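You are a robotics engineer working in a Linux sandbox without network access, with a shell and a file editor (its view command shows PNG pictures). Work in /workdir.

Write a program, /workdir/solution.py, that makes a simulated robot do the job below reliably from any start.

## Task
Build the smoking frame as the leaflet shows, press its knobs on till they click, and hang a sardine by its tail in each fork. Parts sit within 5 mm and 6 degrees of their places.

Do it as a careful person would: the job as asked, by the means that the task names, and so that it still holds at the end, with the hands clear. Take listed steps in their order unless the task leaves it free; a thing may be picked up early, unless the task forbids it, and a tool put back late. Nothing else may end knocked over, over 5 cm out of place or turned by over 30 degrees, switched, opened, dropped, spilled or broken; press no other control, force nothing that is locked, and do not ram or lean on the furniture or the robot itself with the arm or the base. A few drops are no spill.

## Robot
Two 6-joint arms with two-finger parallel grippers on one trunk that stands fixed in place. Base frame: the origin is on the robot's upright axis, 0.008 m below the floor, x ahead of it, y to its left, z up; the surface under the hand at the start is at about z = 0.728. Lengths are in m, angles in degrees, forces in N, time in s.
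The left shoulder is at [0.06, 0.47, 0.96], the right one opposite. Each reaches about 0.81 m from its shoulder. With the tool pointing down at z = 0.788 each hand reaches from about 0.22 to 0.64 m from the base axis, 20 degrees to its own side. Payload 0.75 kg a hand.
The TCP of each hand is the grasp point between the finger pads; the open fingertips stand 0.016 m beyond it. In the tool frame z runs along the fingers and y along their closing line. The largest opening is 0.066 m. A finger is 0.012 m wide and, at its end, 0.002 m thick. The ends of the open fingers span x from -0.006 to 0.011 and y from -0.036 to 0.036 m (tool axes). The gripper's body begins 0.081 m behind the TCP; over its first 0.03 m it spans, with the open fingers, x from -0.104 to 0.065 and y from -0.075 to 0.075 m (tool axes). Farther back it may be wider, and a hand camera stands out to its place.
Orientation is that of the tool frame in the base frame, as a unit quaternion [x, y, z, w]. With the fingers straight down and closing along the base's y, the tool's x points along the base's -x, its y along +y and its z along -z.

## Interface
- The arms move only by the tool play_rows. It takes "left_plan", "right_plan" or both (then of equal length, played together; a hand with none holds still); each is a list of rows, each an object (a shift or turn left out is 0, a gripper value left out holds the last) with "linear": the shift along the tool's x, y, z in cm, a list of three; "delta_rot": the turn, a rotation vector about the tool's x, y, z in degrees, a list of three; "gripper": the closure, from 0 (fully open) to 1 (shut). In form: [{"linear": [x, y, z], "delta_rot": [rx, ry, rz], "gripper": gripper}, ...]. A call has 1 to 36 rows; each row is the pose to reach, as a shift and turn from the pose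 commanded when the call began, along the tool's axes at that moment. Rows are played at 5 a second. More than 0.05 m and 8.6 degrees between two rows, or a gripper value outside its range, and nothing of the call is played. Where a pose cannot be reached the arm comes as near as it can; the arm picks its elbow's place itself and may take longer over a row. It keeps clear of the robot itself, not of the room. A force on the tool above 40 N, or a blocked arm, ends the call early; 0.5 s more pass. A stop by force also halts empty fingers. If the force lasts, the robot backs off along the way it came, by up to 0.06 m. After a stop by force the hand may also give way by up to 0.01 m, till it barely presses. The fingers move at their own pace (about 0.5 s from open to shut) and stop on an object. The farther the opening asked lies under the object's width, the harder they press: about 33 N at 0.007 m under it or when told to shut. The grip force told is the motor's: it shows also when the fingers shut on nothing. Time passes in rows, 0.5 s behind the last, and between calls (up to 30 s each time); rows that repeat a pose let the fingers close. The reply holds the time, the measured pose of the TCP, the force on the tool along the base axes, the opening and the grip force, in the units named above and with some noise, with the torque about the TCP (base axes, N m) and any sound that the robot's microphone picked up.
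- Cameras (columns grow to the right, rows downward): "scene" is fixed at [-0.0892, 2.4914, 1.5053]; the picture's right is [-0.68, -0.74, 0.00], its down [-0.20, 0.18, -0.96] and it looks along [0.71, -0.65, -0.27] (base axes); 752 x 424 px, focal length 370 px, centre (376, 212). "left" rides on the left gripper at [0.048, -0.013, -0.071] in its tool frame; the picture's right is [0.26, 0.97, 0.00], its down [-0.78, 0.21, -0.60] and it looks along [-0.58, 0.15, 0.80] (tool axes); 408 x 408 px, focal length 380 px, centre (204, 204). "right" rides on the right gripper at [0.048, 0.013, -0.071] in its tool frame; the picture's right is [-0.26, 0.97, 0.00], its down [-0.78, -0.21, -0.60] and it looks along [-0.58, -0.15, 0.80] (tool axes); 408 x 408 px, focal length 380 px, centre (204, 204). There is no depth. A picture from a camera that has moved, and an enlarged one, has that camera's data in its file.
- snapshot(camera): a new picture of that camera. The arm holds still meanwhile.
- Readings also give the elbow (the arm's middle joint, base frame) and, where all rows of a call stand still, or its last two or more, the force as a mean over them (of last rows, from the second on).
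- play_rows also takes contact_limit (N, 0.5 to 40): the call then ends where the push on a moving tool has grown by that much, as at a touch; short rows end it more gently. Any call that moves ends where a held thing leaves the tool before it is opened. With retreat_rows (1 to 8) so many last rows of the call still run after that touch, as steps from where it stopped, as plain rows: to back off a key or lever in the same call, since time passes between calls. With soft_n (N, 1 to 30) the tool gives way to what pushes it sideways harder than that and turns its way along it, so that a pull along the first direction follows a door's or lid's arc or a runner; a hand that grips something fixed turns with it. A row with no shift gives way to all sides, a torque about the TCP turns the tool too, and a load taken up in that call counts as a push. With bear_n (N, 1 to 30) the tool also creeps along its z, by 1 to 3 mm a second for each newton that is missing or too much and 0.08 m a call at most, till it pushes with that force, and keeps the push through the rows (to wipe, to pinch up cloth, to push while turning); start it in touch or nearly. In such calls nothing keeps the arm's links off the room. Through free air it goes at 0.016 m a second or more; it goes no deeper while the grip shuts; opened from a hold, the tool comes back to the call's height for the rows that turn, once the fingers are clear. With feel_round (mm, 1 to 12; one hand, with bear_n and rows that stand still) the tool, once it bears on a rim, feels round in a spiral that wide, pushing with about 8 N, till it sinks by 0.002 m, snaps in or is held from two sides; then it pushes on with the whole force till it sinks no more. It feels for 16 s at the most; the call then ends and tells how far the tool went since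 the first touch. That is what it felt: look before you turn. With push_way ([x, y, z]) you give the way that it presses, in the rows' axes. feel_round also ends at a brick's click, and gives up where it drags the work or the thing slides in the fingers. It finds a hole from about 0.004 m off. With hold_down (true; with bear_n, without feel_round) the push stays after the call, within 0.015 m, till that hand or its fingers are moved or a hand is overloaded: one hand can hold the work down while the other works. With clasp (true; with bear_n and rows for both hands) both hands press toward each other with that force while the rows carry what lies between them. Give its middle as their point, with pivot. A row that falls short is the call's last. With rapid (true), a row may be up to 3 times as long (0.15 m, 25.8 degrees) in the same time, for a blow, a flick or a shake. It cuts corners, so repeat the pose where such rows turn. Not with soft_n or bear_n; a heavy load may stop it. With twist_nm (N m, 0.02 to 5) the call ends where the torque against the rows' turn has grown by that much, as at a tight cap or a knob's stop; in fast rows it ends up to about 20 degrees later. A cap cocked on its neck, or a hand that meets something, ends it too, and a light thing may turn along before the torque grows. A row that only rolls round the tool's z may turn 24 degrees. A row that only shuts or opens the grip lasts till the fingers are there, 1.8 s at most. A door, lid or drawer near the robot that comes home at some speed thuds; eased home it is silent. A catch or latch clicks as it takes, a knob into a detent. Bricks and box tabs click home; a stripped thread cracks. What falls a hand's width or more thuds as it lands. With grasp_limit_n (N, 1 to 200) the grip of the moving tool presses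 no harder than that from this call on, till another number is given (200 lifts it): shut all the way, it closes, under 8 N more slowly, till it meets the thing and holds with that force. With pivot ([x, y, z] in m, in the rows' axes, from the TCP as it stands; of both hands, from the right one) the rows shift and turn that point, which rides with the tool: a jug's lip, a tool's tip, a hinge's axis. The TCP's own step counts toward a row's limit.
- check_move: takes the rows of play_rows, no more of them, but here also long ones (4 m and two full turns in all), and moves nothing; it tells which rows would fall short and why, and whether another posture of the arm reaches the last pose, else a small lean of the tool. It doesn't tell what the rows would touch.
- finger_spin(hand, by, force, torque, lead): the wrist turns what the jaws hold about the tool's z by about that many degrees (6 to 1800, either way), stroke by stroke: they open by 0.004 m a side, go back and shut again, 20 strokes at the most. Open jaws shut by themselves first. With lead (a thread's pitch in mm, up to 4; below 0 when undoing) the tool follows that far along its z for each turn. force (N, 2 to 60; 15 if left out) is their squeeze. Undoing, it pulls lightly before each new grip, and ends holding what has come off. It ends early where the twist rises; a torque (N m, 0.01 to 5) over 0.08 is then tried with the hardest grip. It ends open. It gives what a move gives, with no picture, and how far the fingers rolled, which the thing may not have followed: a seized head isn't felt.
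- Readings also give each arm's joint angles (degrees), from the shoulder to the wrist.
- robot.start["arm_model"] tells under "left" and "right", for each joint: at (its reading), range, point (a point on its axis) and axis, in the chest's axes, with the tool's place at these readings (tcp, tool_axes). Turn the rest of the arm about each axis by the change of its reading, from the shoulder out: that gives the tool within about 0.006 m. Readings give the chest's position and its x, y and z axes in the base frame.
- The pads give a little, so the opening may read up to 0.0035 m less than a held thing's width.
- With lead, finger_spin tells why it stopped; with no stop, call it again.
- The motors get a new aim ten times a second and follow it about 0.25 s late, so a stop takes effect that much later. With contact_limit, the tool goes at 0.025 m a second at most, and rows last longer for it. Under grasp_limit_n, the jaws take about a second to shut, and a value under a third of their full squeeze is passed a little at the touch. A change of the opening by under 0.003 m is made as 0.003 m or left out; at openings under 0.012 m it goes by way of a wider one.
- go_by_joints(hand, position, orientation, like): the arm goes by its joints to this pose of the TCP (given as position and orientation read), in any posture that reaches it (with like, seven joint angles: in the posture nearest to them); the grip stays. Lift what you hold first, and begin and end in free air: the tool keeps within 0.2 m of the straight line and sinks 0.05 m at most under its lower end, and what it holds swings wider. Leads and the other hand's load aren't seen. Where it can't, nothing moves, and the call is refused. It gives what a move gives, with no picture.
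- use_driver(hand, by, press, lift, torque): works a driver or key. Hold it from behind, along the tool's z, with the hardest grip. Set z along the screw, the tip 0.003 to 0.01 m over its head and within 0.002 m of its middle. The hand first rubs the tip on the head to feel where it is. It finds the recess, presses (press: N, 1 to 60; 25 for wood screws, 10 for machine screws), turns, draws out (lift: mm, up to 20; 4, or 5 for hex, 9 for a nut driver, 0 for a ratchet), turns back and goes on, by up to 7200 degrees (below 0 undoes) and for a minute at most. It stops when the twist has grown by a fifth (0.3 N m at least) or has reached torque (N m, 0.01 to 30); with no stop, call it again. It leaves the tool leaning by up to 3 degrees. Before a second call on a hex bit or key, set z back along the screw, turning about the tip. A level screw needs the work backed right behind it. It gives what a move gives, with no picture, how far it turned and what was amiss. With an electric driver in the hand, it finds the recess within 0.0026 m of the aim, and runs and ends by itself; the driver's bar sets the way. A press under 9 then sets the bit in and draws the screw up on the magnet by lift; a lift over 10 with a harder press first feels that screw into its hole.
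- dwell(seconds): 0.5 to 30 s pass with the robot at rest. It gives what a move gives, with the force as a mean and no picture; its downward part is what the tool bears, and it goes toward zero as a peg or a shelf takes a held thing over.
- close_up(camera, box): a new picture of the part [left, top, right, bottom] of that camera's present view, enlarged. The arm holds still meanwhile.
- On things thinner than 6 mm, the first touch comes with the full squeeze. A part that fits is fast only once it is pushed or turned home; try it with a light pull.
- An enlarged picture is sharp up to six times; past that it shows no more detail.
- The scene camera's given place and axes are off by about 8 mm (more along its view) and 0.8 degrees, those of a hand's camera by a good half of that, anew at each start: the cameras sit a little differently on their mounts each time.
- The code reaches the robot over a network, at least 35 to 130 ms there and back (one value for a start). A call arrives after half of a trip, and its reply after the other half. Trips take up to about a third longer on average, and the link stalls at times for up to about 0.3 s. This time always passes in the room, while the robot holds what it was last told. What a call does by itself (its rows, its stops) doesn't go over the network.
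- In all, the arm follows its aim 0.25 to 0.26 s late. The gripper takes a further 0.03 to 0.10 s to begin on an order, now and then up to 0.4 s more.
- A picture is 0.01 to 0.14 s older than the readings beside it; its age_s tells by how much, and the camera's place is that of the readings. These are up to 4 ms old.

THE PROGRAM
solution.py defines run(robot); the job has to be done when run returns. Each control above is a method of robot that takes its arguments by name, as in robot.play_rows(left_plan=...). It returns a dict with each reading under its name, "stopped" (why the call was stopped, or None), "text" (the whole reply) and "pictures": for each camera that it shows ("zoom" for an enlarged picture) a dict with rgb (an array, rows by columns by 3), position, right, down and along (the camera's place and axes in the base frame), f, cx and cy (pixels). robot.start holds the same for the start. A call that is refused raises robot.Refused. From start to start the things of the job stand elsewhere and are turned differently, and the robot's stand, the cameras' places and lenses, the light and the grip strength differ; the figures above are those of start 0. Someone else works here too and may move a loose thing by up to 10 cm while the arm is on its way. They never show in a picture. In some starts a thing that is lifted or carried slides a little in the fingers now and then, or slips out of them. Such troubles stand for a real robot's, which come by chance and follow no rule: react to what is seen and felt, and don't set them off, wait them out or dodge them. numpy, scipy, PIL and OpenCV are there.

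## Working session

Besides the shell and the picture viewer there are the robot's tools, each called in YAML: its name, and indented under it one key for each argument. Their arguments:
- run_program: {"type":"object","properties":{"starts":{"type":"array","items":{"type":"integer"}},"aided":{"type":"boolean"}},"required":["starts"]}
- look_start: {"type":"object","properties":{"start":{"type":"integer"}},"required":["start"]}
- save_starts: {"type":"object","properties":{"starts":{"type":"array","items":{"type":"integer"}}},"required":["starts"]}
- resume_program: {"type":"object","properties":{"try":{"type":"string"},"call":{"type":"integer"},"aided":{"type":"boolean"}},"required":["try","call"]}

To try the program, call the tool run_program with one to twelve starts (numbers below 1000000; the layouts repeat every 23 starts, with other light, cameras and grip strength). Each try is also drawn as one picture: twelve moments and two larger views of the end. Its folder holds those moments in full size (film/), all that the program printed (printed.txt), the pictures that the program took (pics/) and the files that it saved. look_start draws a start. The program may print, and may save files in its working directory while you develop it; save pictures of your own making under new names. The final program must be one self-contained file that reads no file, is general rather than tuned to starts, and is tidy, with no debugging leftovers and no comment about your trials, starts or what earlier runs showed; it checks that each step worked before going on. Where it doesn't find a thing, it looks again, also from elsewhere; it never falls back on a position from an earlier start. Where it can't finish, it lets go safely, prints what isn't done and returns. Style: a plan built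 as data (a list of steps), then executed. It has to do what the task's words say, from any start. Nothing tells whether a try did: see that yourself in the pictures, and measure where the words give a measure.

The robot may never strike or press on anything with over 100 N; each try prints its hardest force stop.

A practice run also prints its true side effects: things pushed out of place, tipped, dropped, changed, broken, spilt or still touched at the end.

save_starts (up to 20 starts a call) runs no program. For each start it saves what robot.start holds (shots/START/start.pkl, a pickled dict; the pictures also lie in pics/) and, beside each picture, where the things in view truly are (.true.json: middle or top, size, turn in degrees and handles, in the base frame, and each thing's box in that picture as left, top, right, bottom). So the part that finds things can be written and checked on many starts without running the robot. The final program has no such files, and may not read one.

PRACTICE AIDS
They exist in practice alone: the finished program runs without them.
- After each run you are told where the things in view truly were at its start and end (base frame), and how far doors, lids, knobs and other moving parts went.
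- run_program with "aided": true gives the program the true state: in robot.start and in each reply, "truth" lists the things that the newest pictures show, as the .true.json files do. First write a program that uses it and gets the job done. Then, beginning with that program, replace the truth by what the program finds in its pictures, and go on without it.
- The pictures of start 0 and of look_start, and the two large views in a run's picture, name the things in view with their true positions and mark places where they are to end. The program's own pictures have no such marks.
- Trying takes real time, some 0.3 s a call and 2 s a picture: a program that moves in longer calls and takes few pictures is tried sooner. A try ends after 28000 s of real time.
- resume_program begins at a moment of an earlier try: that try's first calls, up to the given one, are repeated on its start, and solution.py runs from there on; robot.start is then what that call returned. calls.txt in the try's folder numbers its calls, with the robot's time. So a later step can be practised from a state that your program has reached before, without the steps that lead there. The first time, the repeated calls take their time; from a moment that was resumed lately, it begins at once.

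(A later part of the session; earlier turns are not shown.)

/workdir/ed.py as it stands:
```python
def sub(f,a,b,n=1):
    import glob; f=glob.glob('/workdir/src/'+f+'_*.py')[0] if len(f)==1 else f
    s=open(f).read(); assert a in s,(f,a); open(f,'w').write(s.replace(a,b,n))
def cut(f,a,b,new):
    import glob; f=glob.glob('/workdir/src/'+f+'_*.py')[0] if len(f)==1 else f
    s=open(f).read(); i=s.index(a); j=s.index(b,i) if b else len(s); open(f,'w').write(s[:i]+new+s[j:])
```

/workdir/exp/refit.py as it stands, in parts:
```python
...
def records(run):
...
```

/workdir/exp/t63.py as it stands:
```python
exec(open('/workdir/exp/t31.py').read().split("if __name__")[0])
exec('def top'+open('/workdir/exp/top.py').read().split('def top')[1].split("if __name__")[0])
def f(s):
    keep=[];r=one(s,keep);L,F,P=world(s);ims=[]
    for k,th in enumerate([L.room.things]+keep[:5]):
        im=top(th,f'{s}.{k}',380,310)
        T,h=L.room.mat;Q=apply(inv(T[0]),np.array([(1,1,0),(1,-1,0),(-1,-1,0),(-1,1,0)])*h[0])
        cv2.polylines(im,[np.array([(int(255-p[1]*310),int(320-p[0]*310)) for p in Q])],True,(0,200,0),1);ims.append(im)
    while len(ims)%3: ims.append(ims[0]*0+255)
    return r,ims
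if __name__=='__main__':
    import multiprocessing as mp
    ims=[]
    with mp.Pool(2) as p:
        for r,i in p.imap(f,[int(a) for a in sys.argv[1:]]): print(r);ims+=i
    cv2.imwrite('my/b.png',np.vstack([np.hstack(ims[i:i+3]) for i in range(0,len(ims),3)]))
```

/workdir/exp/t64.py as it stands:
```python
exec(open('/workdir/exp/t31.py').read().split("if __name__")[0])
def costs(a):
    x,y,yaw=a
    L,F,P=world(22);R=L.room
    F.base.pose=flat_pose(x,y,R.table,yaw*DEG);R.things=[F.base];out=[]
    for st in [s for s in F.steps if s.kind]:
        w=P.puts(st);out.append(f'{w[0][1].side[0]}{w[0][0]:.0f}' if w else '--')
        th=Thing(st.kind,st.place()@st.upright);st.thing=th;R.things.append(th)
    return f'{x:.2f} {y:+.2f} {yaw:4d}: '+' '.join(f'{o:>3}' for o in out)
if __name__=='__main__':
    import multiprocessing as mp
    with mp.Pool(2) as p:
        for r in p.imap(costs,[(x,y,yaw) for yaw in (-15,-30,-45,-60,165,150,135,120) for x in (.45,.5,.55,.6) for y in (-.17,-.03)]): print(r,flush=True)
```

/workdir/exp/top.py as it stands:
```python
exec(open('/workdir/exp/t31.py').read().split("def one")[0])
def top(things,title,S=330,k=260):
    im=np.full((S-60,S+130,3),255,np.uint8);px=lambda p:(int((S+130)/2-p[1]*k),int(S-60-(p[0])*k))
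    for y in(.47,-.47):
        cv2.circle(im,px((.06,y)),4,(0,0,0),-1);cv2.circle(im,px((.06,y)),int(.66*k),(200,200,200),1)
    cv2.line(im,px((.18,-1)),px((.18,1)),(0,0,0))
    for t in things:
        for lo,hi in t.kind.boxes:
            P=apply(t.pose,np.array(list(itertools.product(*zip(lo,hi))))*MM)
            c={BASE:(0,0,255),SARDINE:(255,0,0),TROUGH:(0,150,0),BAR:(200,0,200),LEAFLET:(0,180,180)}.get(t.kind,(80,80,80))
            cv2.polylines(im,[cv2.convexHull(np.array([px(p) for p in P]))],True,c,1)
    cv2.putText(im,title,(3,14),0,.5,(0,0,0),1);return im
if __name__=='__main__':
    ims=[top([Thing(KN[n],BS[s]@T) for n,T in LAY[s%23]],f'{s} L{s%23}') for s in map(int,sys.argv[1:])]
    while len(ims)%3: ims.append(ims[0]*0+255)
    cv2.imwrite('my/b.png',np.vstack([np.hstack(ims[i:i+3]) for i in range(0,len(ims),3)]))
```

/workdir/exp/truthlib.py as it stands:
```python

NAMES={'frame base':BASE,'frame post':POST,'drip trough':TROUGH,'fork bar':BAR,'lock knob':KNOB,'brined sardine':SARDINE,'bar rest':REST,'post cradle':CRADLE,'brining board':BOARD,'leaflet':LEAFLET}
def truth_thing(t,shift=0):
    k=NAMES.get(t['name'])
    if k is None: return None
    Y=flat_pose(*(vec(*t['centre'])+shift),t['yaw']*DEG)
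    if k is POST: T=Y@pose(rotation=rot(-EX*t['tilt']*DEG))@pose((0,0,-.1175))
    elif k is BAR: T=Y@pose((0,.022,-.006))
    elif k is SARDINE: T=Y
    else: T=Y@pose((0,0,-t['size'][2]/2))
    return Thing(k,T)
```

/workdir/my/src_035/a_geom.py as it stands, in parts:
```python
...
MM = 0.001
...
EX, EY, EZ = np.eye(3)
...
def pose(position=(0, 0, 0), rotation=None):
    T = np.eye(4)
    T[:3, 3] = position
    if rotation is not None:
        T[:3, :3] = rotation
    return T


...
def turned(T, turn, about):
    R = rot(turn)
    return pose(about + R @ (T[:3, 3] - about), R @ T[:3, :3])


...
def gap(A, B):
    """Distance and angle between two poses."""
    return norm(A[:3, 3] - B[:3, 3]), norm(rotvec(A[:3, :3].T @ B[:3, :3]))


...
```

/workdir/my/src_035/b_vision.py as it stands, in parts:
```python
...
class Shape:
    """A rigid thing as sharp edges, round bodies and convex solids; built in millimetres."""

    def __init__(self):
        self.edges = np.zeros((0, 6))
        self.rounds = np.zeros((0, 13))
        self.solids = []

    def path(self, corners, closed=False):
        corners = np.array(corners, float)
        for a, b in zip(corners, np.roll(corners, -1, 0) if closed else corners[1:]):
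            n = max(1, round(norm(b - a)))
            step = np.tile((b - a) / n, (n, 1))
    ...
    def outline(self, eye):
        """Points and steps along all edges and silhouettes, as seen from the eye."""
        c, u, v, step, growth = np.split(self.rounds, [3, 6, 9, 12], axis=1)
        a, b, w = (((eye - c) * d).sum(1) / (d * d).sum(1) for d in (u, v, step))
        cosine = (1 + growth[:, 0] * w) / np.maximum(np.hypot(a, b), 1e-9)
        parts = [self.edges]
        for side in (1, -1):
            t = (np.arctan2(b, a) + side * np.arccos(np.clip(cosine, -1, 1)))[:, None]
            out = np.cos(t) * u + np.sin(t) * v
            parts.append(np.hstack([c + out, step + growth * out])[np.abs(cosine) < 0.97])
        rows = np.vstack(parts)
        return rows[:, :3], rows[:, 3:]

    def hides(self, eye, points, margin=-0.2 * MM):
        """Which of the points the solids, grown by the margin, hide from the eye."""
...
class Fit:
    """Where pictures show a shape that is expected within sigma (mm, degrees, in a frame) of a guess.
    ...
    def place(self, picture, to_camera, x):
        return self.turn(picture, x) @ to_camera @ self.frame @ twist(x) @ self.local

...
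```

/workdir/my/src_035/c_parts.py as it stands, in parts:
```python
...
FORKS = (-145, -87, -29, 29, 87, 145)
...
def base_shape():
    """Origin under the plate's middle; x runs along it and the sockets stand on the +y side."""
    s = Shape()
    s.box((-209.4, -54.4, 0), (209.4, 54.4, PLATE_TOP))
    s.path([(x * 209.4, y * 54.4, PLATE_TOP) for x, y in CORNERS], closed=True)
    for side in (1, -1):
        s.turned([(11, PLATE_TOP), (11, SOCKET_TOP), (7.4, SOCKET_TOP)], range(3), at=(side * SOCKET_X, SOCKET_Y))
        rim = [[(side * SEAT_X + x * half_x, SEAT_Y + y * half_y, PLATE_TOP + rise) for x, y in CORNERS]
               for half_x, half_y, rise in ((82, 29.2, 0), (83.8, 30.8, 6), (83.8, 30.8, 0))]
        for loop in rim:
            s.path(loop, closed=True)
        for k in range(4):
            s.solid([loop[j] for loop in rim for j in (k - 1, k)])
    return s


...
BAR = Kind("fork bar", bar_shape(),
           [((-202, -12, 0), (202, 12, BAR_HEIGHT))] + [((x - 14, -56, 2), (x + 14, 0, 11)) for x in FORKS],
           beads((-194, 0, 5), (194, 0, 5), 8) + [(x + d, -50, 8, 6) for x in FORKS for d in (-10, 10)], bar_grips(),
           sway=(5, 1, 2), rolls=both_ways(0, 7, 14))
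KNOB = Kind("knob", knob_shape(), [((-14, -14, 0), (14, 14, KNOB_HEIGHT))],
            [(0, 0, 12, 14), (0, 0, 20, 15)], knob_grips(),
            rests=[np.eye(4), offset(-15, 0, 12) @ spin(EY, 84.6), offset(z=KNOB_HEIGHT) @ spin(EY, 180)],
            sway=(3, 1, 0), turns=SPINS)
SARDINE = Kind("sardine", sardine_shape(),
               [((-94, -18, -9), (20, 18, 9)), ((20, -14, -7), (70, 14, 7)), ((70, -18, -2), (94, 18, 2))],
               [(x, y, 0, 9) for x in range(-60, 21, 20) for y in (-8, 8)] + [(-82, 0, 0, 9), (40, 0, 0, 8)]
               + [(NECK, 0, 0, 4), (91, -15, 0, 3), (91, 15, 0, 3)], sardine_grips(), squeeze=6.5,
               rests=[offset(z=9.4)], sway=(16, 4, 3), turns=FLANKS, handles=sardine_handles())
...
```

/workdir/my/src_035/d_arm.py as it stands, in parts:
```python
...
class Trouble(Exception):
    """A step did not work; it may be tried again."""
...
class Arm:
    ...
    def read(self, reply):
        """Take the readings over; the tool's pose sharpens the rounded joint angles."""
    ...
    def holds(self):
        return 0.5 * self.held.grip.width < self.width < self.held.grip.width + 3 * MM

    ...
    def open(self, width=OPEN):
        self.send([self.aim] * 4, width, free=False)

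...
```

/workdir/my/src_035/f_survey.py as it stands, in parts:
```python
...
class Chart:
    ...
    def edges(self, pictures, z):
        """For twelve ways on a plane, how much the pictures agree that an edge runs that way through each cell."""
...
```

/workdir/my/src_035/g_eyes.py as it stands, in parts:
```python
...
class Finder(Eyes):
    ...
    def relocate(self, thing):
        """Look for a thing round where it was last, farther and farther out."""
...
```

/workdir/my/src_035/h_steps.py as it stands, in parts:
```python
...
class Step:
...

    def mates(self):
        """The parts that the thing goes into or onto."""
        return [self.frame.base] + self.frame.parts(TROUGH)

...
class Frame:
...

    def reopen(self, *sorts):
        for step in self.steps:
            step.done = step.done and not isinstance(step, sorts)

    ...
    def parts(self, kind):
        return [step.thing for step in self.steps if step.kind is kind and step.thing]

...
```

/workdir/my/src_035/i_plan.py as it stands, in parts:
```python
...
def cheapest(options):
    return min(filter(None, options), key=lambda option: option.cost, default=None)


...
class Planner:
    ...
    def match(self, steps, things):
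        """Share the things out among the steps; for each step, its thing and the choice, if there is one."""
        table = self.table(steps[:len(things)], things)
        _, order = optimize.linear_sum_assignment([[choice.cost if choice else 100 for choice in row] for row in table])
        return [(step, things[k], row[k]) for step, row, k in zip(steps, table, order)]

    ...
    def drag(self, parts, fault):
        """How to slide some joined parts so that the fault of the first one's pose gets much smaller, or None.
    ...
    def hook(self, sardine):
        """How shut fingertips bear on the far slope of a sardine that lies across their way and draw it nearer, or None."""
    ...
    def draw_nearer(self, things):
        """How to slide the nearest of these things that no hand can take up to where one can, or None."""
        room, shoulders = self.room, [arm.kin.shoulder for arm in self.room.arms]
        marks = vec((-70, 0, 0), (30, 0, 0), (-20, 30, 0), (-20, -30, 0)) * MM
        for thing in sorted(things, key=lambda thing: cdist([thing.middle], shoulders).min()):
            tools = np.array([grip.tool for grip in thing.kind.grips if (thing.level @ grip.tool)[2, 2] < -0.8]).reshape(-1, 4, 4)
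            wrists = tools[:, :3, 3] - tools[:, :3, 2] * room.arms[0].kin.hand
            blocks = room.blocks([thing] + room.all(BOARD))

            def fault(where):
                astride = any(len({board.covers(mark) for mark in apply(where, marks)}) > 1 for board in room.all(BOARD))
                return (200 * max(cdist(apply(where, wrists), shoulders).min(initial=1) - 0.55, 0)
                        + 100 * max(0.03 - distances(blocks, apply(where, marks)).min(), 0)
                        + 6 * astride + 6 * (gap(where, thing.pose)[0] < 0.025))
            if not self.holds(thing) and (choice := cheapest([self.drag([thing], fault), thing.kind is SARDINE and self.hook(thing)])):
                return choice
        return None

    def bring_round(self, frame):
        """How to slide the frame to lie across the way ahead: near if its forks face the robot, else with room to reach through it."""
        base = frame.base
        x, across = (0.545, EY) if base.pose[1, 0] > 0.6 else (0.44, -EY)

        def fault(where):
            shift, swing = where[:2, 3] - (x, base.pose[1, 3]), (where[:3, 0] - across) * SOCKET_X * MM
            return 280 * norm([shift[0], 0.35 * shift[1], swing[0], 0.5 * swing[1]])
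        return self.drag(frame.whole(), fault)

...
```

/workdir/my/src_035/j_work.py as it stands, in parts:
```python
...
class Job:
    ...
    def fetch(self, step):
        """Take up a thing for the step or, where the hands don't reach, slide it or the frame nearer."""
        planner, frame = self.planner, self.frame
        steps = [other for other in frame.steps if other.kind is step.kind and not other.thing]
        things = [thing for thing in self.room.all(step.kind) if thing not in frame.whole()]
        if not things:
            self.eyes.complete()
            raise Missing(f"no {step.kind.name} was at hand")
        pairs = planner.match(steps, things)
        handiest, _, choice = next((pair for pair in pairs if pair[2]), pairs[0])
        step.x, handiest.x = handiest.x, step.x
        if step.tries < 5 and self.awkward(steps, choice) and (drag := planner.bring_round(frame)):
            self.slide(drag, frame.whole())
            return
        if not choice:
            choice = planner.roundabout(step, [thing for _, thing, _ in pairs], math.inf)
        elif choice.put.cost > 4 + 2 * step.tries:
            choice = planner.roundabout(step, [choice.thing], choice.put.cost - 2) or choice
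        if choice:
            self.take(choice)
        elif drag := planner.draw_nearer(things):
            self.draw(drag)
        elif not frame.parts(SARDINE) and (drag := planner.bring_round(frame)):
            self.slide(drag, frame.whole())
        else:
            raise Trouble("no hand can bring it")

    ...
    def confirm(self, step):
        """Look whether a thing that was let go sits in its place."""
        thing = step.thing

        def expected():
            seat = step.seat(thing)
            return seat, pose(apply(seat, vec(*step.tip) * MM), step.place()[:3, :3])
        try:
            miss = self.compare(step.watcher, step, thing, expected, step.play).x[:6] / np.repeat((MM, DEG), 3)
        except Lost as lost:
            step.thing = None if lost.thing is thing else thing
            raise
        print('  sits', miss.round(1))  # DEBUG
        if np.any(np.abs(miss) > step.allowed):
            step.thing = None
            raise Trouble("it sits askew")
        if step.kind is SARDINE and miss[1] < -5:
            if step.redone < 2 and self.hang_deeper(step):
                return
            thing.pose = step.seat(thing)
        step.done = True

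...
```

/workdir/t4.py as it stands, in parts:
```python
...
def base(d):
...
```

```bash
cd /workdir && cat exp/refit.py exp/stock.py && cat > /tmp/e.py <<'E'
from ed import *
sub('b','''    """A rigid thing as sharp edges, round bodies and convex solids; built in millimetres."""

    def __init__(self):
''','''    """A rigid thing as sharp edges, round bodies and convex solids, built in millimetres; a dark one shows no inner edges."""

    def __init__(self, dark=False):
        self.dark = dark
''')
sub('b','''        parts = [self.edges]
''','''        parts = [self.edges[~self.hides(eye, 2 * self.edges[:, :3] - eye)] if self.dark else self.edges]
''')
sub('c','''    s = Shape()
    s.turned([(12, 0), (12, 18)''','''    s = Shape(dark=True)
    s.turned([(12, 0), (12, 18)''')
sub('j','''            step.thing = None if lost.thing is thing else thing
            raise
''','''            if lost.thing is not thing:
                raise
            self.eyes.relocate(thing)
            step.thing = None
            raise Trouble("it has fallen") from None
''')
E
PYTHONPATH=. python /tmp/e.py
```

```text
import os; os.environ['OMP_NUM_THREADS']='1';os.environ['OPENBLAS_NUM_THREADS']='1'
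import sys; sys.path.insert(0,'/workdir')
from off import *
exec(open('exp/truthlib.py').read())
KN={k.name:k for k in NAMES.values()}
def crop(s,x,size=330,plain=False):
    s.measure(x,4);sup=s.support(x,1.5);k=size/s.picture.size[0]
    im=cv2.resize(np.ascontiguousarray(s.picture.rgb[...,::-1]),(size,size),interpolation=cv2.INTER_AREA)
    for a,g in zip(s.at,sup):
        u,v=np.round(a*k).astype(int)
        if not plain: im[v:v+1,u:u+1]=(0,255,255) if g>0.4 else (0,0,255)
    return im
def shape_of(r):
    s=Shape()
    for n,T in r.get('members',[(r['fit'],r['guess'])]): s.add(KN[n].shape,inv(r['guess'])@T)
    return s
def records(run):
    L,log,P=setup(run,Eyes);PN={p.n:p for p in P}
    for e in log:
        r=e['kw']
        if e['name']=='note' and 'fit' in r:
            def make(r=r):
                ps=[copy.copy(PN[n]) for n in r['pics']]
                for p,c in zip(ps,r['cams']): p.wobble=r.get('wobble',0.11*DEG if gap(p.camera,c)[0]<1e-4 else 0.01*DEG);p.camera=c
                T,w=r['tools'][L.room.other(ps[0].arm).side]
                return ps,[(HAND,T)]+[(FINGERS[s],T@pose((0,s*w/2,0))) for s in FINGERS]+[(KN[n].shape,X) for n,X in r['things'] if KN[n].shape.solids]
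            yield e['n'],r,make
if __name__=='__main__':
  for run in sys.argv[1:]:
    for n,r,make in records(run):
        ps,sc=make();k=KN[r['fit']];F=Fit(k.shape,ps,r['guess'],r['frame'],r['sigma'],sc)
        W=[Fit(k.shape,ps,r['guess']@pose(d*.025),r['frame'],r['sigma'],sc) for d in(EX,EZ)]
        print(run,n,k.name,len(ps),f'{F.score:.2f} mean {np.mean(F.scores):.2f} wrong',[f'{w.score:.2f}/{gap(w.pose,F.pose)[0]/MM:.0f}' for w in W],flush=True)
"""stock.py [-v] runs: offline stock-taking against truth"""
import os; os.environ['OMP_NUM_THREADS']='1';os.environ['OPENBLAS_NUM_THREADS']='1'
import sys; sys.path.insert(0,'/workdir')
from off import *
import resource,io
cv2.setNumThreads(1)
exec(open('exp/truthlib.py').read())
V='-v' in sys.argv
def prep(run):
    log,pics=load(run);sw=notes(log,'sweep')[0]['sweep'];L=Finder(Fake(log,pics));n=notes(log,'errors')[-1]
    for a in L.arms: a.learn(n['errors'][a.side])
    L.room.table=n['base'][2,3];P=[]
    for p in pics:
        if p['cam']!='scene' and 0<p['n']<=sw[-1]:
            a=L.arms[p['cam']=='right'];a.read(p['read']);P.append(a.develop(dict(p,rgb=rgb(p))));P[-1].n=p['n']
    L.room.things=[Thing(BASE,n['base'])]
    T=[t for t in map(truth_thing,truths(log,sw[-1])) if t];B=[t for t in T if t.kind is BASE][0].pose
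    for t in T: t.pose=shifted(t.pose,n['base'][:3,3]-B[:3,3])
    return L,P,T
def one(run):
    L,P,T=prep(run);R=L.room;t0=time.process_time();ins=[]
    def inspect(t,w=()): ins.append(t);raise Trouble()
    L.inspect=inspect;y=R.things[0].pose[1,3];buf=io.StringIO()
    with contextlib.redirect_stdout(buf):
        L.mark_out(P);L.take_stock(Chart((.16,y-.68),(.88,y+.68),.003),P,.5)
    o=f'{run} mat {np.sort(R.mat[1][0][:2]*2)} leaf {R.all(LEAFLET)[0].pose[:2,3]-inv(R.mat[0][0])[:2,3]} {time.process_time()-t0:.0f}s {resource.getrusage(0).ru_maxrss>>10}MB ins {len(ins)}'
    near=lambda a,b:a.kind is b.kind and norm(a.middle-b.middle)<.012
    o+=' MISS '+' '.join(f'{t.kind.name}{t.middle[:2].round(2)}' for t in T if len(t.kind.balls) and not any(near(t,u) for u in R.things))
    o+=' FALSE '+' '.join(f'{t.kind.name}{t.middle[:2].round(2)}' for t in R.things if len(t.kind.balls) and not any(near(t,u) for u in T))
    for t in R.all(SARDINE)+R.all(POST):
        u=min([u for u in T if u.kind is t.kind],key=lambda u:norm(u.middle-t.middle));d=((t.middle-u.middle) if t.kind is POST else (t.pose-u.pose)[:3,3])/MM;roll=math.degrees(math.asin(t.pose[2,1]))
        if np.abs(d).max()>8 or abs(d[2])>2.5 or abs(roll)>10: o+=f'\n   {t.kind.name} {u.middle[:2].round(2)} h {(u.pose[2,3]-R.table)/MM:.0f} err {d.round(1)} roll {roll:.0f}'
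    return o+('\n'+re.sub(r'\s+',' ',buf.getvalue().replace('\n',';')) if V else '')
if __name__=='__main__':
    import multiprocessing as mp
    rs=[os.path.basename(os.path.dirname(r)) for a in sys.argv[1:] if a!='-v' for r in sorted(glob.glob(f'runs/{a}*/log.pkl'))]
    with mp.Pool(2,maxtasksperchild=1) as p:
        for r in p.imap(one,rs): print(r,flush=True)
```

```bash
cd /workdir && cat > exp/t66.py <<'E'
exec(open('/workdir/exp/refit.py').read().split("if __name__")[0])
cv2.setNumThreads(1)
def one(run):
    o=[]
    for n,r,make in records(run):
        if r['fit']!='knob': continue
        ps,sc=make();F=[]
        for d in (False,True):
            KNOB.shape.dark=d;F.append(Fit(KNOB.shape,ps,r['guess'],r['frame'],r['sigma'],sc))
        W=max(Fit(KNOB.shape,ps,r['guess']@pose(d*.03),r['frame']@pose(d*.03),r['sigma'],sc).score for d in(EX,-EY))
        o.append(f'{len(ps)}:{100*F[0].score:.0f}>{100*F[1].score:.0f}/{100*W:.0f} {gap(F[0].pose,F[1].pose)[0]/MM:.1f}')
    return run+' '+' | '.join(o)
if __name__=='__main__':
    import multiprocessing as mp
    with mp.Pool(2,maxtasksperchild=1) as p:
        for r in p.imap(one,sys.argv[1:]): print(r,flush=True)
E
python exp/t66.py 035_start{22,45,68,87,15} 034_start{9,11,12,13,14}; python exp/stock.py 035 | grep -v "^   "
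```

```text
035_start22 1:69>78/12 0.2 | 2:59>72/16 0.1 | 2:42>49/27 0.1 | 2:44>53/25 0.0 | 2:42>48/26 0.1 | 2:33>32/29 0.2
035_start45 1:69>75/12 0.2 | 2:65>74/30 0.1 | 2:48>61/31 0.0 | 2:44>51/26 0.0 | 2:49>58/36 0.0 | 2:57>68/30 0.0 | 1:56>74/12 0.2 | 2:58>80/29 0.1 | 2:60>76/20 0.0 | 2:72>81/19 0.3 | 1:70>77/24 0.5 | 1:71>76/19 0.7
035_start68 1:68>77/12 0.5 | 2:61>80/34 0.0 | 2:52>64/28 0.0 | 2:52>59/9 0.0 | 1:71>77/12 0.4 | 2:64>78/38 0.0 | 2:47>65/29 0.0 | 2:53>70/22 0.0 | 2:52>65/13 0.0 | 1:58>73/14 0.4 | 1:64>79/11 0.4
035_start87 1:4>6/9 5.4 | 1:79>82/25 0.5 | 2:67>77/11 0.0 | 2:62>72/25 0.0 | 2:56>56/28 0.0 | 1:77>81/8 0.2 | 1:78>83/18 0.1 | 2:77>82/20 0.1 | 2:77>81/44 0.0 | 2:58>69/30 0.0 | 1:49>47/17 0.3 | 1:72>79/27 0.1
035_start15 1:77>83/20 0.3 | 2:54>64/24 0.3 | 2:57>79/33 0.1 | 2:64>79/27 0.1 | 1:72>83/12 0.4 | 2:67>83/33 0.0 | 2:57>78/35 0.0 | 2:49>48/13 0.0 | 2:48>39/17 0.1 | 1:66>79/35 0.5 | 1:69>79/14 0.2
034_start9 1:74>83/20 0.2 | 2:78>83/40 0.1 | 2:62>69/26 0.0 | 2:54>60/21 0.0 | 1:80>84/14 0.3 | 2:63>81/34 0.0 | 2:55>61/12 0.0 | 2:62>67/14 0.0 | 1:67>76/38 0.4 | 1:78>81/15 0.1
034_start11 1:69>76/11 0.2 | 2:58>59/54 0.1 | 2:59>82/21 0.0 | 2:60>73/34 0.0 | 1:69>77/15 0.2 | 2:65>83/43 0.0 | 2:56>69/31 0.0 | 2:58>58/17 0.0 | 1:70>76/29 0.3 | 1:64>74/32 0.4
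034_start12 1:72>80/11 0.4 | 2:67>83/33 0.0 | 2:56>63/27 0.1 | 2:49>56/26 0.0 | 2:50>59/33 0.0 | 1:77>81/14 0.4 | 2:66>80/35 0.0 | 2:55>74/30 0.1 | 2:51>64/27 0.1 | 1:68>72/19 0.3 | 1:71>76/10 0.7
034_start13 1:71>78/16 0.3 | 2:63>72/35 0.1 | 2:63>82/25 0.1 | 2:64>77/26 0.1 | 1:71>80/24 0.4 | 2:61>80/44 0.0 | 2:52>60/13 0.0 | 2:55>69/19 0.0 | 1:75>78/14 0.2 | 1:67>73/19 0.5
034_start14 1:69>79/11 0.6 | 2:65>73/37 0.0 | 2:66>72/30 0.0 | 2:56>64/32 0.0 | 1:76>84/15 0.4 | 2:64>71/45 0.1 | 2:62>78/35 0.1 | 2:56>68/18 0.0 | 1:61>73/24 0.5 | 1:65>80/23 0.3
035_start15 mat [0.696 1.197] leaf [0.206 0.334] 64s 370MB ins 3 MISS post[0.28 0.34] FALSE 
035_start22 mat [0.701 1.198] leaf [0.25  0.327] 62s 355MB ins 0 MISS  FALSE 
035_start45 mat [0.69796962 1.19849777] leaf [0.25170233 0.32338885] 59s 395MB ins 0 MISS  FALSE 
035_start59 mat [0.69846314 1.19818568] leaf [0.23491904 0.27521452] 59s 390MB ins 0 MISS  FALSE 
035_start68 mat [0.69615525 1.19873261] leaf [0.25009457 0.32134628] 62s 375MB ins 2 MISS post[0.29 0.4 ] FALSE 
035_start87 mat [0.69881576 1.19772685] leaf [0.21723702 0.29931658] 57s 377MB ins 0 MISS  FALSE 
```

```bash
cd /workdir && sed -i 's/enumerate(\[L.room.things\]+keep\[:5\])/enumerate([L.room.things]+keep[-2:])/' exp/t63.py && python exp/t63.py 25 48 44 75
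```

```text
 25 L2  0.55 -0.03   97 . r1 l1 r4 l6 DREL r1 l1 l3 r2 l5 r4 l7 dPUT -> 0.54 -0.03 92 42s
 48 L2  0.56 +0.22   97 . r1 l0 l2 l1 l1 l2 l0 l1 l2 l3 hddddddddPUT rel dPUT 64s
 44 L21 0.55 +0.29   81 . l2 l0 l1 l1 l1 l1 l0 l10 l1 l3 l3 rel dPUT 28s
 75 L6  0.58 -0.25  -87 . l3 r0 r2 r1 r2 r2 r1 r0 r1 rel rel drel REL 23s
```

View /workdir/my/b.png

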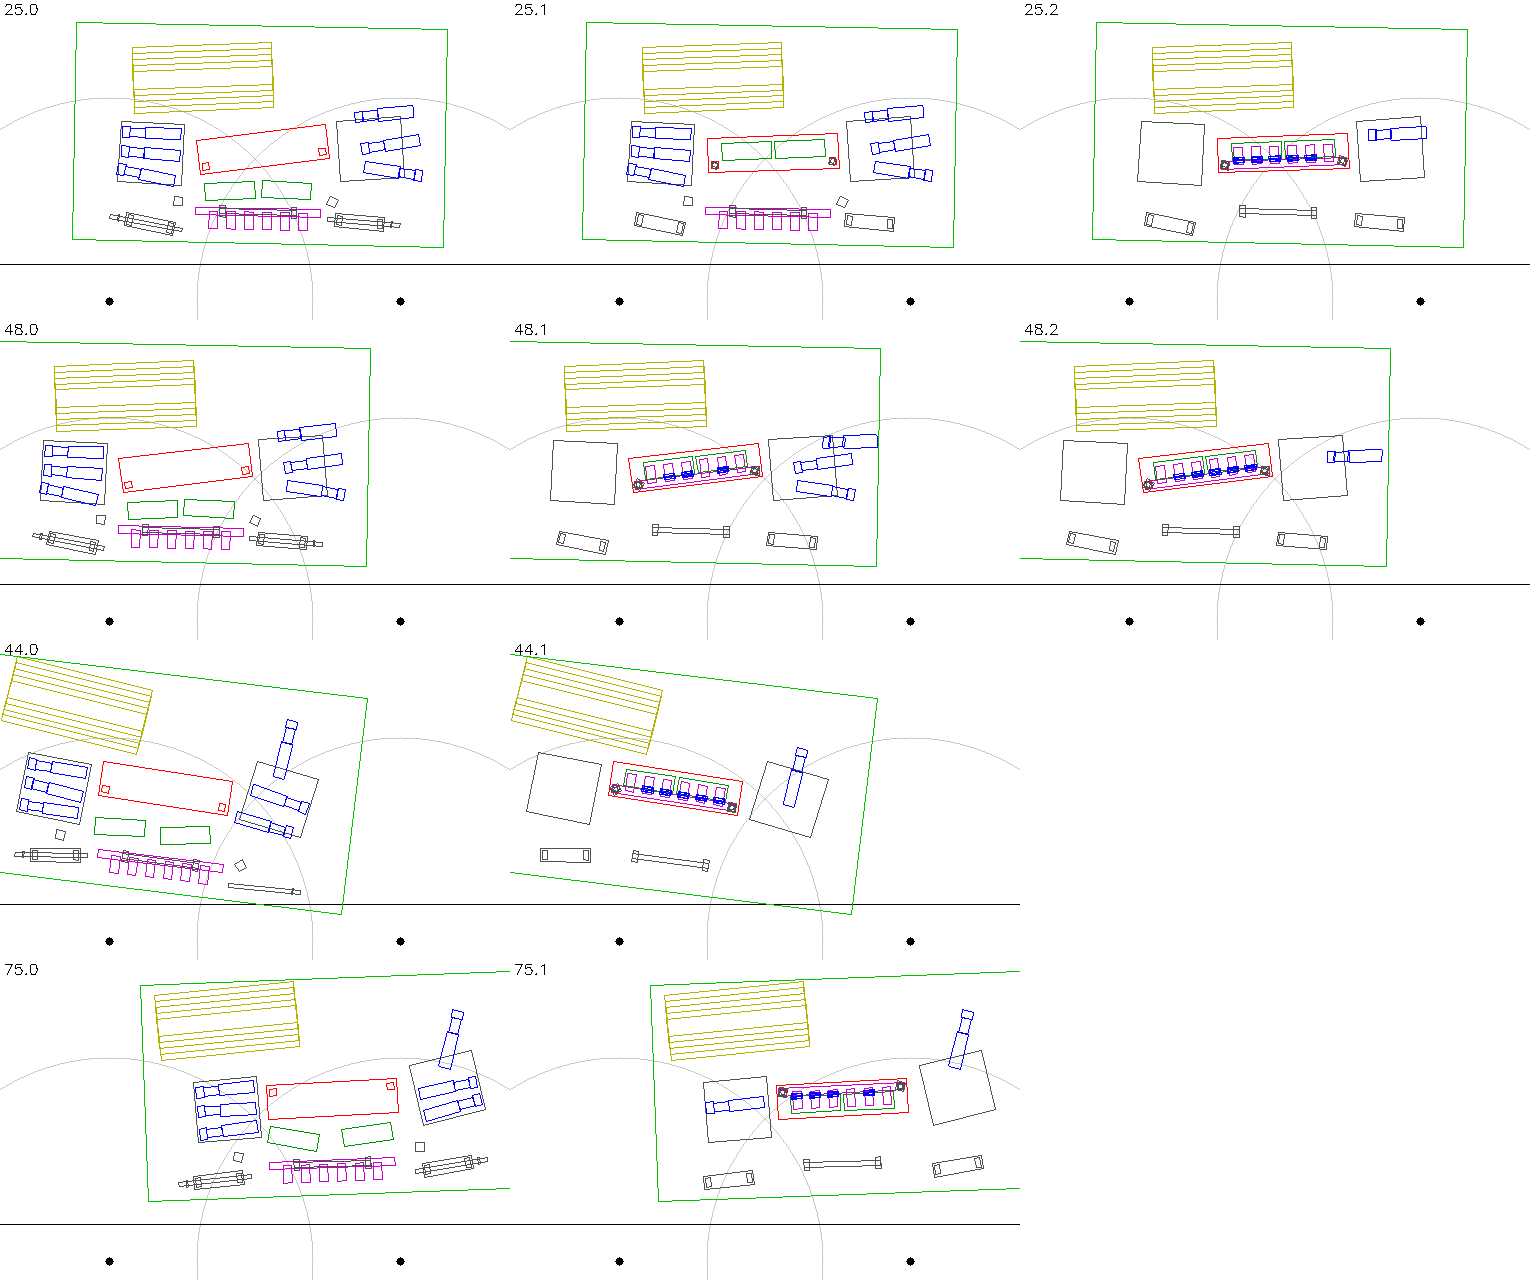

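```bash
cd /workdir && sed -i 's/for yaw in (-15.*$/for yaw in (82,97) for y in (0,.08,.16,.24,.32,.42) for x in (.53,.55,.57,.59,.62)]): print(r,flush=True)/' exp/t64.py && time python exp/t64.py; python exp/t65.py 25:4
```

```text
0.53 +0.00   82:  r0  l0  r4  l4  r1  r0  l0  r5  l3  r4  l3  l3  l4
0.55 +0.00   82:  r0  l0  r5  l5  r2  r0  l0  r4  l3  r3  l2  l3  l3
0.57 +0.00   82:  r0  l0  r6  l6  l3  r0  l1  r3  l3  r3  l2  l3  l3
0.59 +0.00   82:  r0  l0  r7  l8  l3  r0  l1  r3  l3  r3  l3  l4  l3
0.62 +0.00   82:  r0  l0  --  --  l4  r1  l1  r4  l3  r5  l3  --  l5
0.53 +0.08   82:  r0  l0  l5  l2  l1  r0  l0  l5  l3  l3  l2  l3  l3
0.55 +0.08   82:  r0  l0  l6  l3  l2  r1  l0  l4  l3  l3  l2  l3  l2
0.57 +0.08   82:  r0  l0  l7  l3  l2  r1  l0  l5  l3  l3  l2  l3  l2
0.59 +0.08   82:  r0  l0  l9  l4  l2  r1  l0  r7  l2  l3  l2  l3  l2
0.62 +0.08   82:  r0  l0  --  l5  l2  r1  l1  r7  l2  l3  l3  l3  l3
0.53 +0.16   82:  r0  l0  l2  l1  l1  r1  l0  l4  l3  l3  l2  l2  l3
0.55 +0.16   82:  r0  l0  l3  l1  l1  r1  l0  l3  l3  l2  l2  l2  l2
0.57 +0.16   82:  r0  l0  l4  l2  l1  r1  l0  l3  l3  l2  l2  l2  l2
0.59 +0.16   82:  r0  l0  l5  l2  l2  r1  l0  l3  l2  l2  l2  l2  l2
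0.62 +0.16   82:  r0  l0  l6  l4  l2  r1  l1  l3  l2  l3  l2  l2  l3
0.53 +0.24   82:  l0  l0  l1  l0  l0  l1  l0  l4  l3  l3  l3  l2  l3
0.55 +0.24   82:  l0  l0  l1  l0  l1  l1  l0  l3  l3  l2  l2  l2  l2
0.57 +0.24   82:  l0  l0  l2  l1  l1  l1  l0  l3  l3  l2  l2  l2  l3
0.59 +0.24   82:  l0  l0  l3  l1  l1  l1  l0  l3  l3  l2  l2  l2  l3
0.62 +0.24   82:  l0  l0  l4  l3  l1  l1  l0  l2  l2  l2  l2  l2  l2
0.53 +0.32   82:  l0  l0  l1  l0  l0  l0  l0  l4  l4  l3  l3  l3  l4
0.55 +0.32   82:  l0  l0  l1  l0  l0  l0  l0  l3  l3  l2  l3  l2  l3
0.57 +0.32   82:  l0  l0  l1  l1  l1  l0  l0  l3  l3  l2  l2  l2  l3
0.59 +0.32   82:  l0  l0  l1  l1  l1  l1  l0  l3  l3  l2  l2  l2  l4
0.62 +0.32   82:  l0  l0  l3  l2  l1  l1  l0  l2  l3  l2  l2  l2  l3
0.53 +0.42   82:  l0  l0  l0  l0  l0  l0  l0  l5  l3  l5  l3  l3  l6
0.55 +0.42   82:  l0  l0  l0  l1  l0  l0  l0  l3  l3  l3  l2  l3  l3
0.57 +0.42   82:  l0  l0  l1  l1  l0  l0  l0  l3  l3  l3  l2  l3  l3
0.59 +0.42   82:  l0  l0  l1  l1  l1  l0  l0  l3  l3  l2  l2  l2  l3
0.62 +0.42   82:  l0  l0  l2  l2  l1  l0  l1  l3  l2  l2  l2  l2  l4
0.53 +0.00   97:  r0  l0  r4  l4  l1  r0  l0  r3  l4  r3  l4  r4  l5
0.55 +0.00   97:  r0  l0  r5  l5  l2  r0  l0  r3  l4  r2  l3  r3  l5
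0.57 +0.00   97:  r0  l0  r6  l6  r3  r1  l0  r3  l3  r2  l3  r3  l6
0.59 +0.00   97:  r0  l0  r8  l7  r3  r1  l0  r3  l3  r3  l3  r4  --
0.62 +0.00   97:  r0  l0  --  --  r4  r1  l1  r3  l4  r3  l4  r6  --
0.53 +0.08   97:  r0  l0  l5  l2  l1  r1  l0  r4  l4  r4  l3  l3  l4
0.55 +0.08   97:  r0  l0  l6  l2  l1  r1  l0  r4  l3  r4  l3  l3  l3
0.57 +0.08   97:  r0  l0  l7  l3  l1  r1  l0  r4  l3  r5  l2  l3  l3
0.59 +0.08   97:  r0  l0  l9  l3  l2  r1  l0  r5  l3  r6  l2  l3  l3
0.62 +0.08   97:  r0  l0  --  l5  l3  r1  l0 r10  l3  --  l3  l4  l3
0.53 +0.16   97:  r0  l0  l2  l1  l0  r1  l0  l4  l4  l3  l3  l3  l4
0.55 +0.16   97:  r0  l0  l3  l1  l1  r1  l0  l4  l3  l3  l3  l2  l2
0.57 +0.16   97:  r0  l0  l4  l1  l1  r1  l0  l5  l3  l3  l2  l3  l2
0.59 +0.16   97:  r0  l0  l5  l2  l1  r2  l0  l7  l3  l3  l2  l3  l2
0.62 +0.16   97:  r1  l0  l7  l3  l2  r2  l0  --  l2  l3  l2  l3  l2
0.53 +0.24   97:  l0  l0  l1  l0  l0  l1  l0  l3  l4  l3  l3  l3  l4
0.55 +0.24   97:  l0  l0  l1  l0  l0  l1  l0  l3  l3  l2  l3  l2  l2
0.57 +0.24   97:  l0  l0  l2  l0  l0  l1  l0  l3  l3  l2  l2  l2  l2
0.59 +0.24   97:  l0  l0  l3  l1  l1  l1  l0  l3  l3  l2  l2  l2  l2
0.62 +0.24   97:  l0  l0  l4  l2  l1  l2  l0  l3  l3  l3  l2  l2  l2
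0.53 +0.32   97:  l0  l0  l0  l0  l0  l1  l0  l3  l5  l3  l3  l3  l4
0.55 +0.32   97:  l0  l0  l1  l0  l0  l1  l0  l3  l3  l2  l3  l2  l2
0.57 +0.32   97:  l0  l0  l1  l0  l0  l1  l0  l3  l3  l2  l2  l2  l2
0.59 +0.32   97:  l0  l0  l1  l0  l1  l1  l0  l2  l3  l2  l2  l2  l2
0.62 +0.32   97:  l0  l0  l3  l1  l1  l1  l0  l3  l3  l2  l2  l2  l2
0.53 +0.42   97:  l0  l0  l0  l0  l0  l0  l0  l3  l8  l3  l4  l4  l6
0.55 +0.42   97:  l0  l0  l1  l0  l0  l0  l0  l3  l4  l2  l3  l2  l3
0.57 +0.42   97:  l0  l0  l1  l0  l0  l0  l0  l3  l3  l2  l3  l2  l3
0.59 +0.42   97:  l0  l0  l1  l1  l1  l1  l0  l2  l3  l2  l2  l2  l3
0.62 +0.42   97:  l0  l0  l2  l1  l1  l1  l0  l2  l3  l2  l2  l2  l3
25 [ 0.551 -0.026  0.712] 97.0
put 0 left [(5.9, ([29.0, -9.0, 9.0], [0.0, -54.0], 0)), (7.1, ([29.0, -12.0, 14.0], [0.0, -54.0], 0)), (10.4, ([9.0, 0.0, 11.0], [-40.0, 0.0], 1))]
put 0 right [(2.2, ([-29.0, -14.0, 15.0], [0.0, -42.0], 0)), (2.5, ([-29.0, -10.0, 11.0], [0.0, -42.0], 0)), (2.8, ([-29.0, -12.0, 14.0], [0.0, -54.0], 0)), (2.9, ([-29.0, -9.0, 9.0], [0.0, -54.0], 0)), (3.0, ([29.0, -12.0, 14.0], [0.0, -54.0], 0))]
pick [ 0.335 -0.01   0.731] left [(0.4, ([-0.0, 0.0, 15.0], [15.0, 0.0], 1)), (0.7, ([2.0, 0.0, 15.0], [0.0, 0.0], 1)), (0.9, ([-5.0, 0.0, 14.0], [15.0, 0.0], -1)), (1.0, ([-3.0, 0.0, 15.0], [30.0, 0.0], 1)), (1.2, ([-8.0, 0.0, 12.0], [30.0, 0.0], -1))]
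pick [ 0.335 -0.01   0.731] right [(0.4, ([0.0, 0.0, 15.0], [-15.0, 0.0], -1)), (0.4, ([-2.0, 0.0, 15.0], [0.0, 0.0], -1)), (0.9, ([5.0, 0.0, 14.0], [-15.0, 0.0], 1)), (1.0, ([2.0, 0.0, 15.0], [0.0, 0.0], 1)), (1.2, ([3.0, 0.0, 15.0], [-30.0, 0.0], -1))]
real	4m16.513s
user	8m25.831s
sys	0m0.130s
```

```bash
cd /workdir && cat > /tmp/e.py <<'E'
from ed import *
sub('i','''        _, order = optimize.linear_sum_assignment([[choice.cost if choice else 100 for choice in row] for row in table])
''','''        costs = [[choice.cost if choice else 100 + 20 * step.urgent() for choice in row] for step, row in zip(steps, table)]
        _, order = optimize.linear_sum_assignment(costs)
''')
sub('j','for pair in pairs if pair[2]), pairs[0])','for pair in pairs if pair[2] or pair[0].urgent()), pairs[0])')
sub('h','''    def mates(self):
        """The parts that the thing goes into or onto."""
''','''    def urgent(self):
        """Whether the other things of its kind would bar the way to its place."""
        return False

    def mates(self):
        """The parts that the thing goes into or onto."""
''')
sub('h','''    def mates(self):
        return self.frame.parts(BAR)
''','''    def urgent(self):
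        return self.frame.faces_away() and abs(self.x) == max(FORKS)

    def mates(self):
        return self.frame.parts(BAR)
''')
sub('h','''    def reopen(self''','''    def faces_away(self):
        return self.base.pose[1, 0] > 0.6

    def reopen(self''')
sub('i','''        x, across = (0.545, EY) if base.pose[1, 0] > 0.6 else (0.44, -EY)
''','''        x, across = (0.555 if frame.parts(BAR) else 0.49, EY) if frame.faces_away() else (0.44, -EY)
''')
sub('i','''"""How to slide the frame to lie across the way ahead: near if its forks face the robot, else with room to reach through it."""''',
 '''"""How to slide the frame to lie across the way ahead: near, but with room to reach through it to forks that face away."""''')
sub('i','''        """How to slide the nearest of these things that no hand can take up to where one can, or None."""''','''        """How to slide one of these things to where a hand can take it up well, or None; the nearest that none can comes first."""''')
sub('i','''key=lambda thing: cdist([thing.middle], shoulders).min()):''','''key=lambda thing: (bool(self.holds(thing)), cdist([thing.middle], shoulders).min())):''')
sub('i','''            if not self.holds(thing) and (choice := cheapest([self.drag([thing], fault), thing.kind is SARDINE and self.hook(thing)])):''',
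'''            if choice := cheapest([self.drag([thing], fault), thing.kind is SARDINE and not self.holds(thing) and self.hook(thing)]):''')
E
PYTHONPATH=. python /tmp/e.py; python exp/t31.py 25 48 44 75 2 5 21 28 51 2>&1 | tail -12
```

```text
 25 L2  0.55 -0.03   97 . r1 l1 r4 l6 DDr9 r1 l1 Dr6 l4 l5 r4 l7 dr7 -> 0.52 -0.05 86 50s
 48 L2  0.56 +0.22   97 . r1 l0 l2 l1 l1 l2 l0 l4 l3 l1 rel rel hdrel 40s
 44 L21 0.55 +0.29   81 . l2 l0 l1 l1 l1 l1 l0 l10 l4 l1 l3 rel drel 29s
 75 L6  0.58 -0.25  -87 . l3 r0 r2 r1 r2 r2 r1 r0 r1 rel rel drel drel 25s
  2 L2  0.55 +0.12   97 . r1 l0 l4 l2 l1 r1 l0 Dl4 l4 l1 rel rel ddrel -> 0.56 0.14 92 46s
  5 L5  0.50 +0.02   77 . r1 l1 r4 l3 l3 r0 l1 Dr4 l4 r4 l3 r6 l4 -> 0.54 0.03 91 48s
 21 L21 0.57 +0.03   81 . r1 l1 Dr7 l5 DDl3 r1 l0 Dr4 l5 l4 r4 l7 rel -> 0.53 0.06 96 49s
 28 L5  0.56 +0.17   77 . r1 l0 l3 l2 l1 r1 l1 l3 l3 l1 rel rel drel 30s
 51 L5  0.61 +0.12   77 . r1 l0 Dl7 l5 l3 r1 l1 r5 l3 l2 rel dl4 hr13 -> 0.57 0.09 91 35s
```

```bash
cd /workdir && ./build.sh exp/none.py; cat build.sh exp/s.sh; df -h . | tail -1; du -sh runs
```

```text
#!/bin/bash
cd /workdir; cat src/[a-y]_*.py exp/truthlib.py exp/dbg.py $1 exp/harness.py > solution.py; python3 -m py_compile solution.py
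#!/bin/bash
# short story of runs: only troubles, slides, relays
for r in "$@"; do echo "== $r"; grep -E "^ *(slide|slid |sweep|END|Giving|Traceback|A knob|.*Error)|^the .*: |put .* None" /workdir/runs/$r/out.txt | sed 's/np.float64//g; s/ mm along the frame//; s/  */ /g' | uniq -c | sed 's/^ *1 //' | cut -c1-130; done
/dev/vda        252G  7.4G   74G  10% /
5.6G	runs
```

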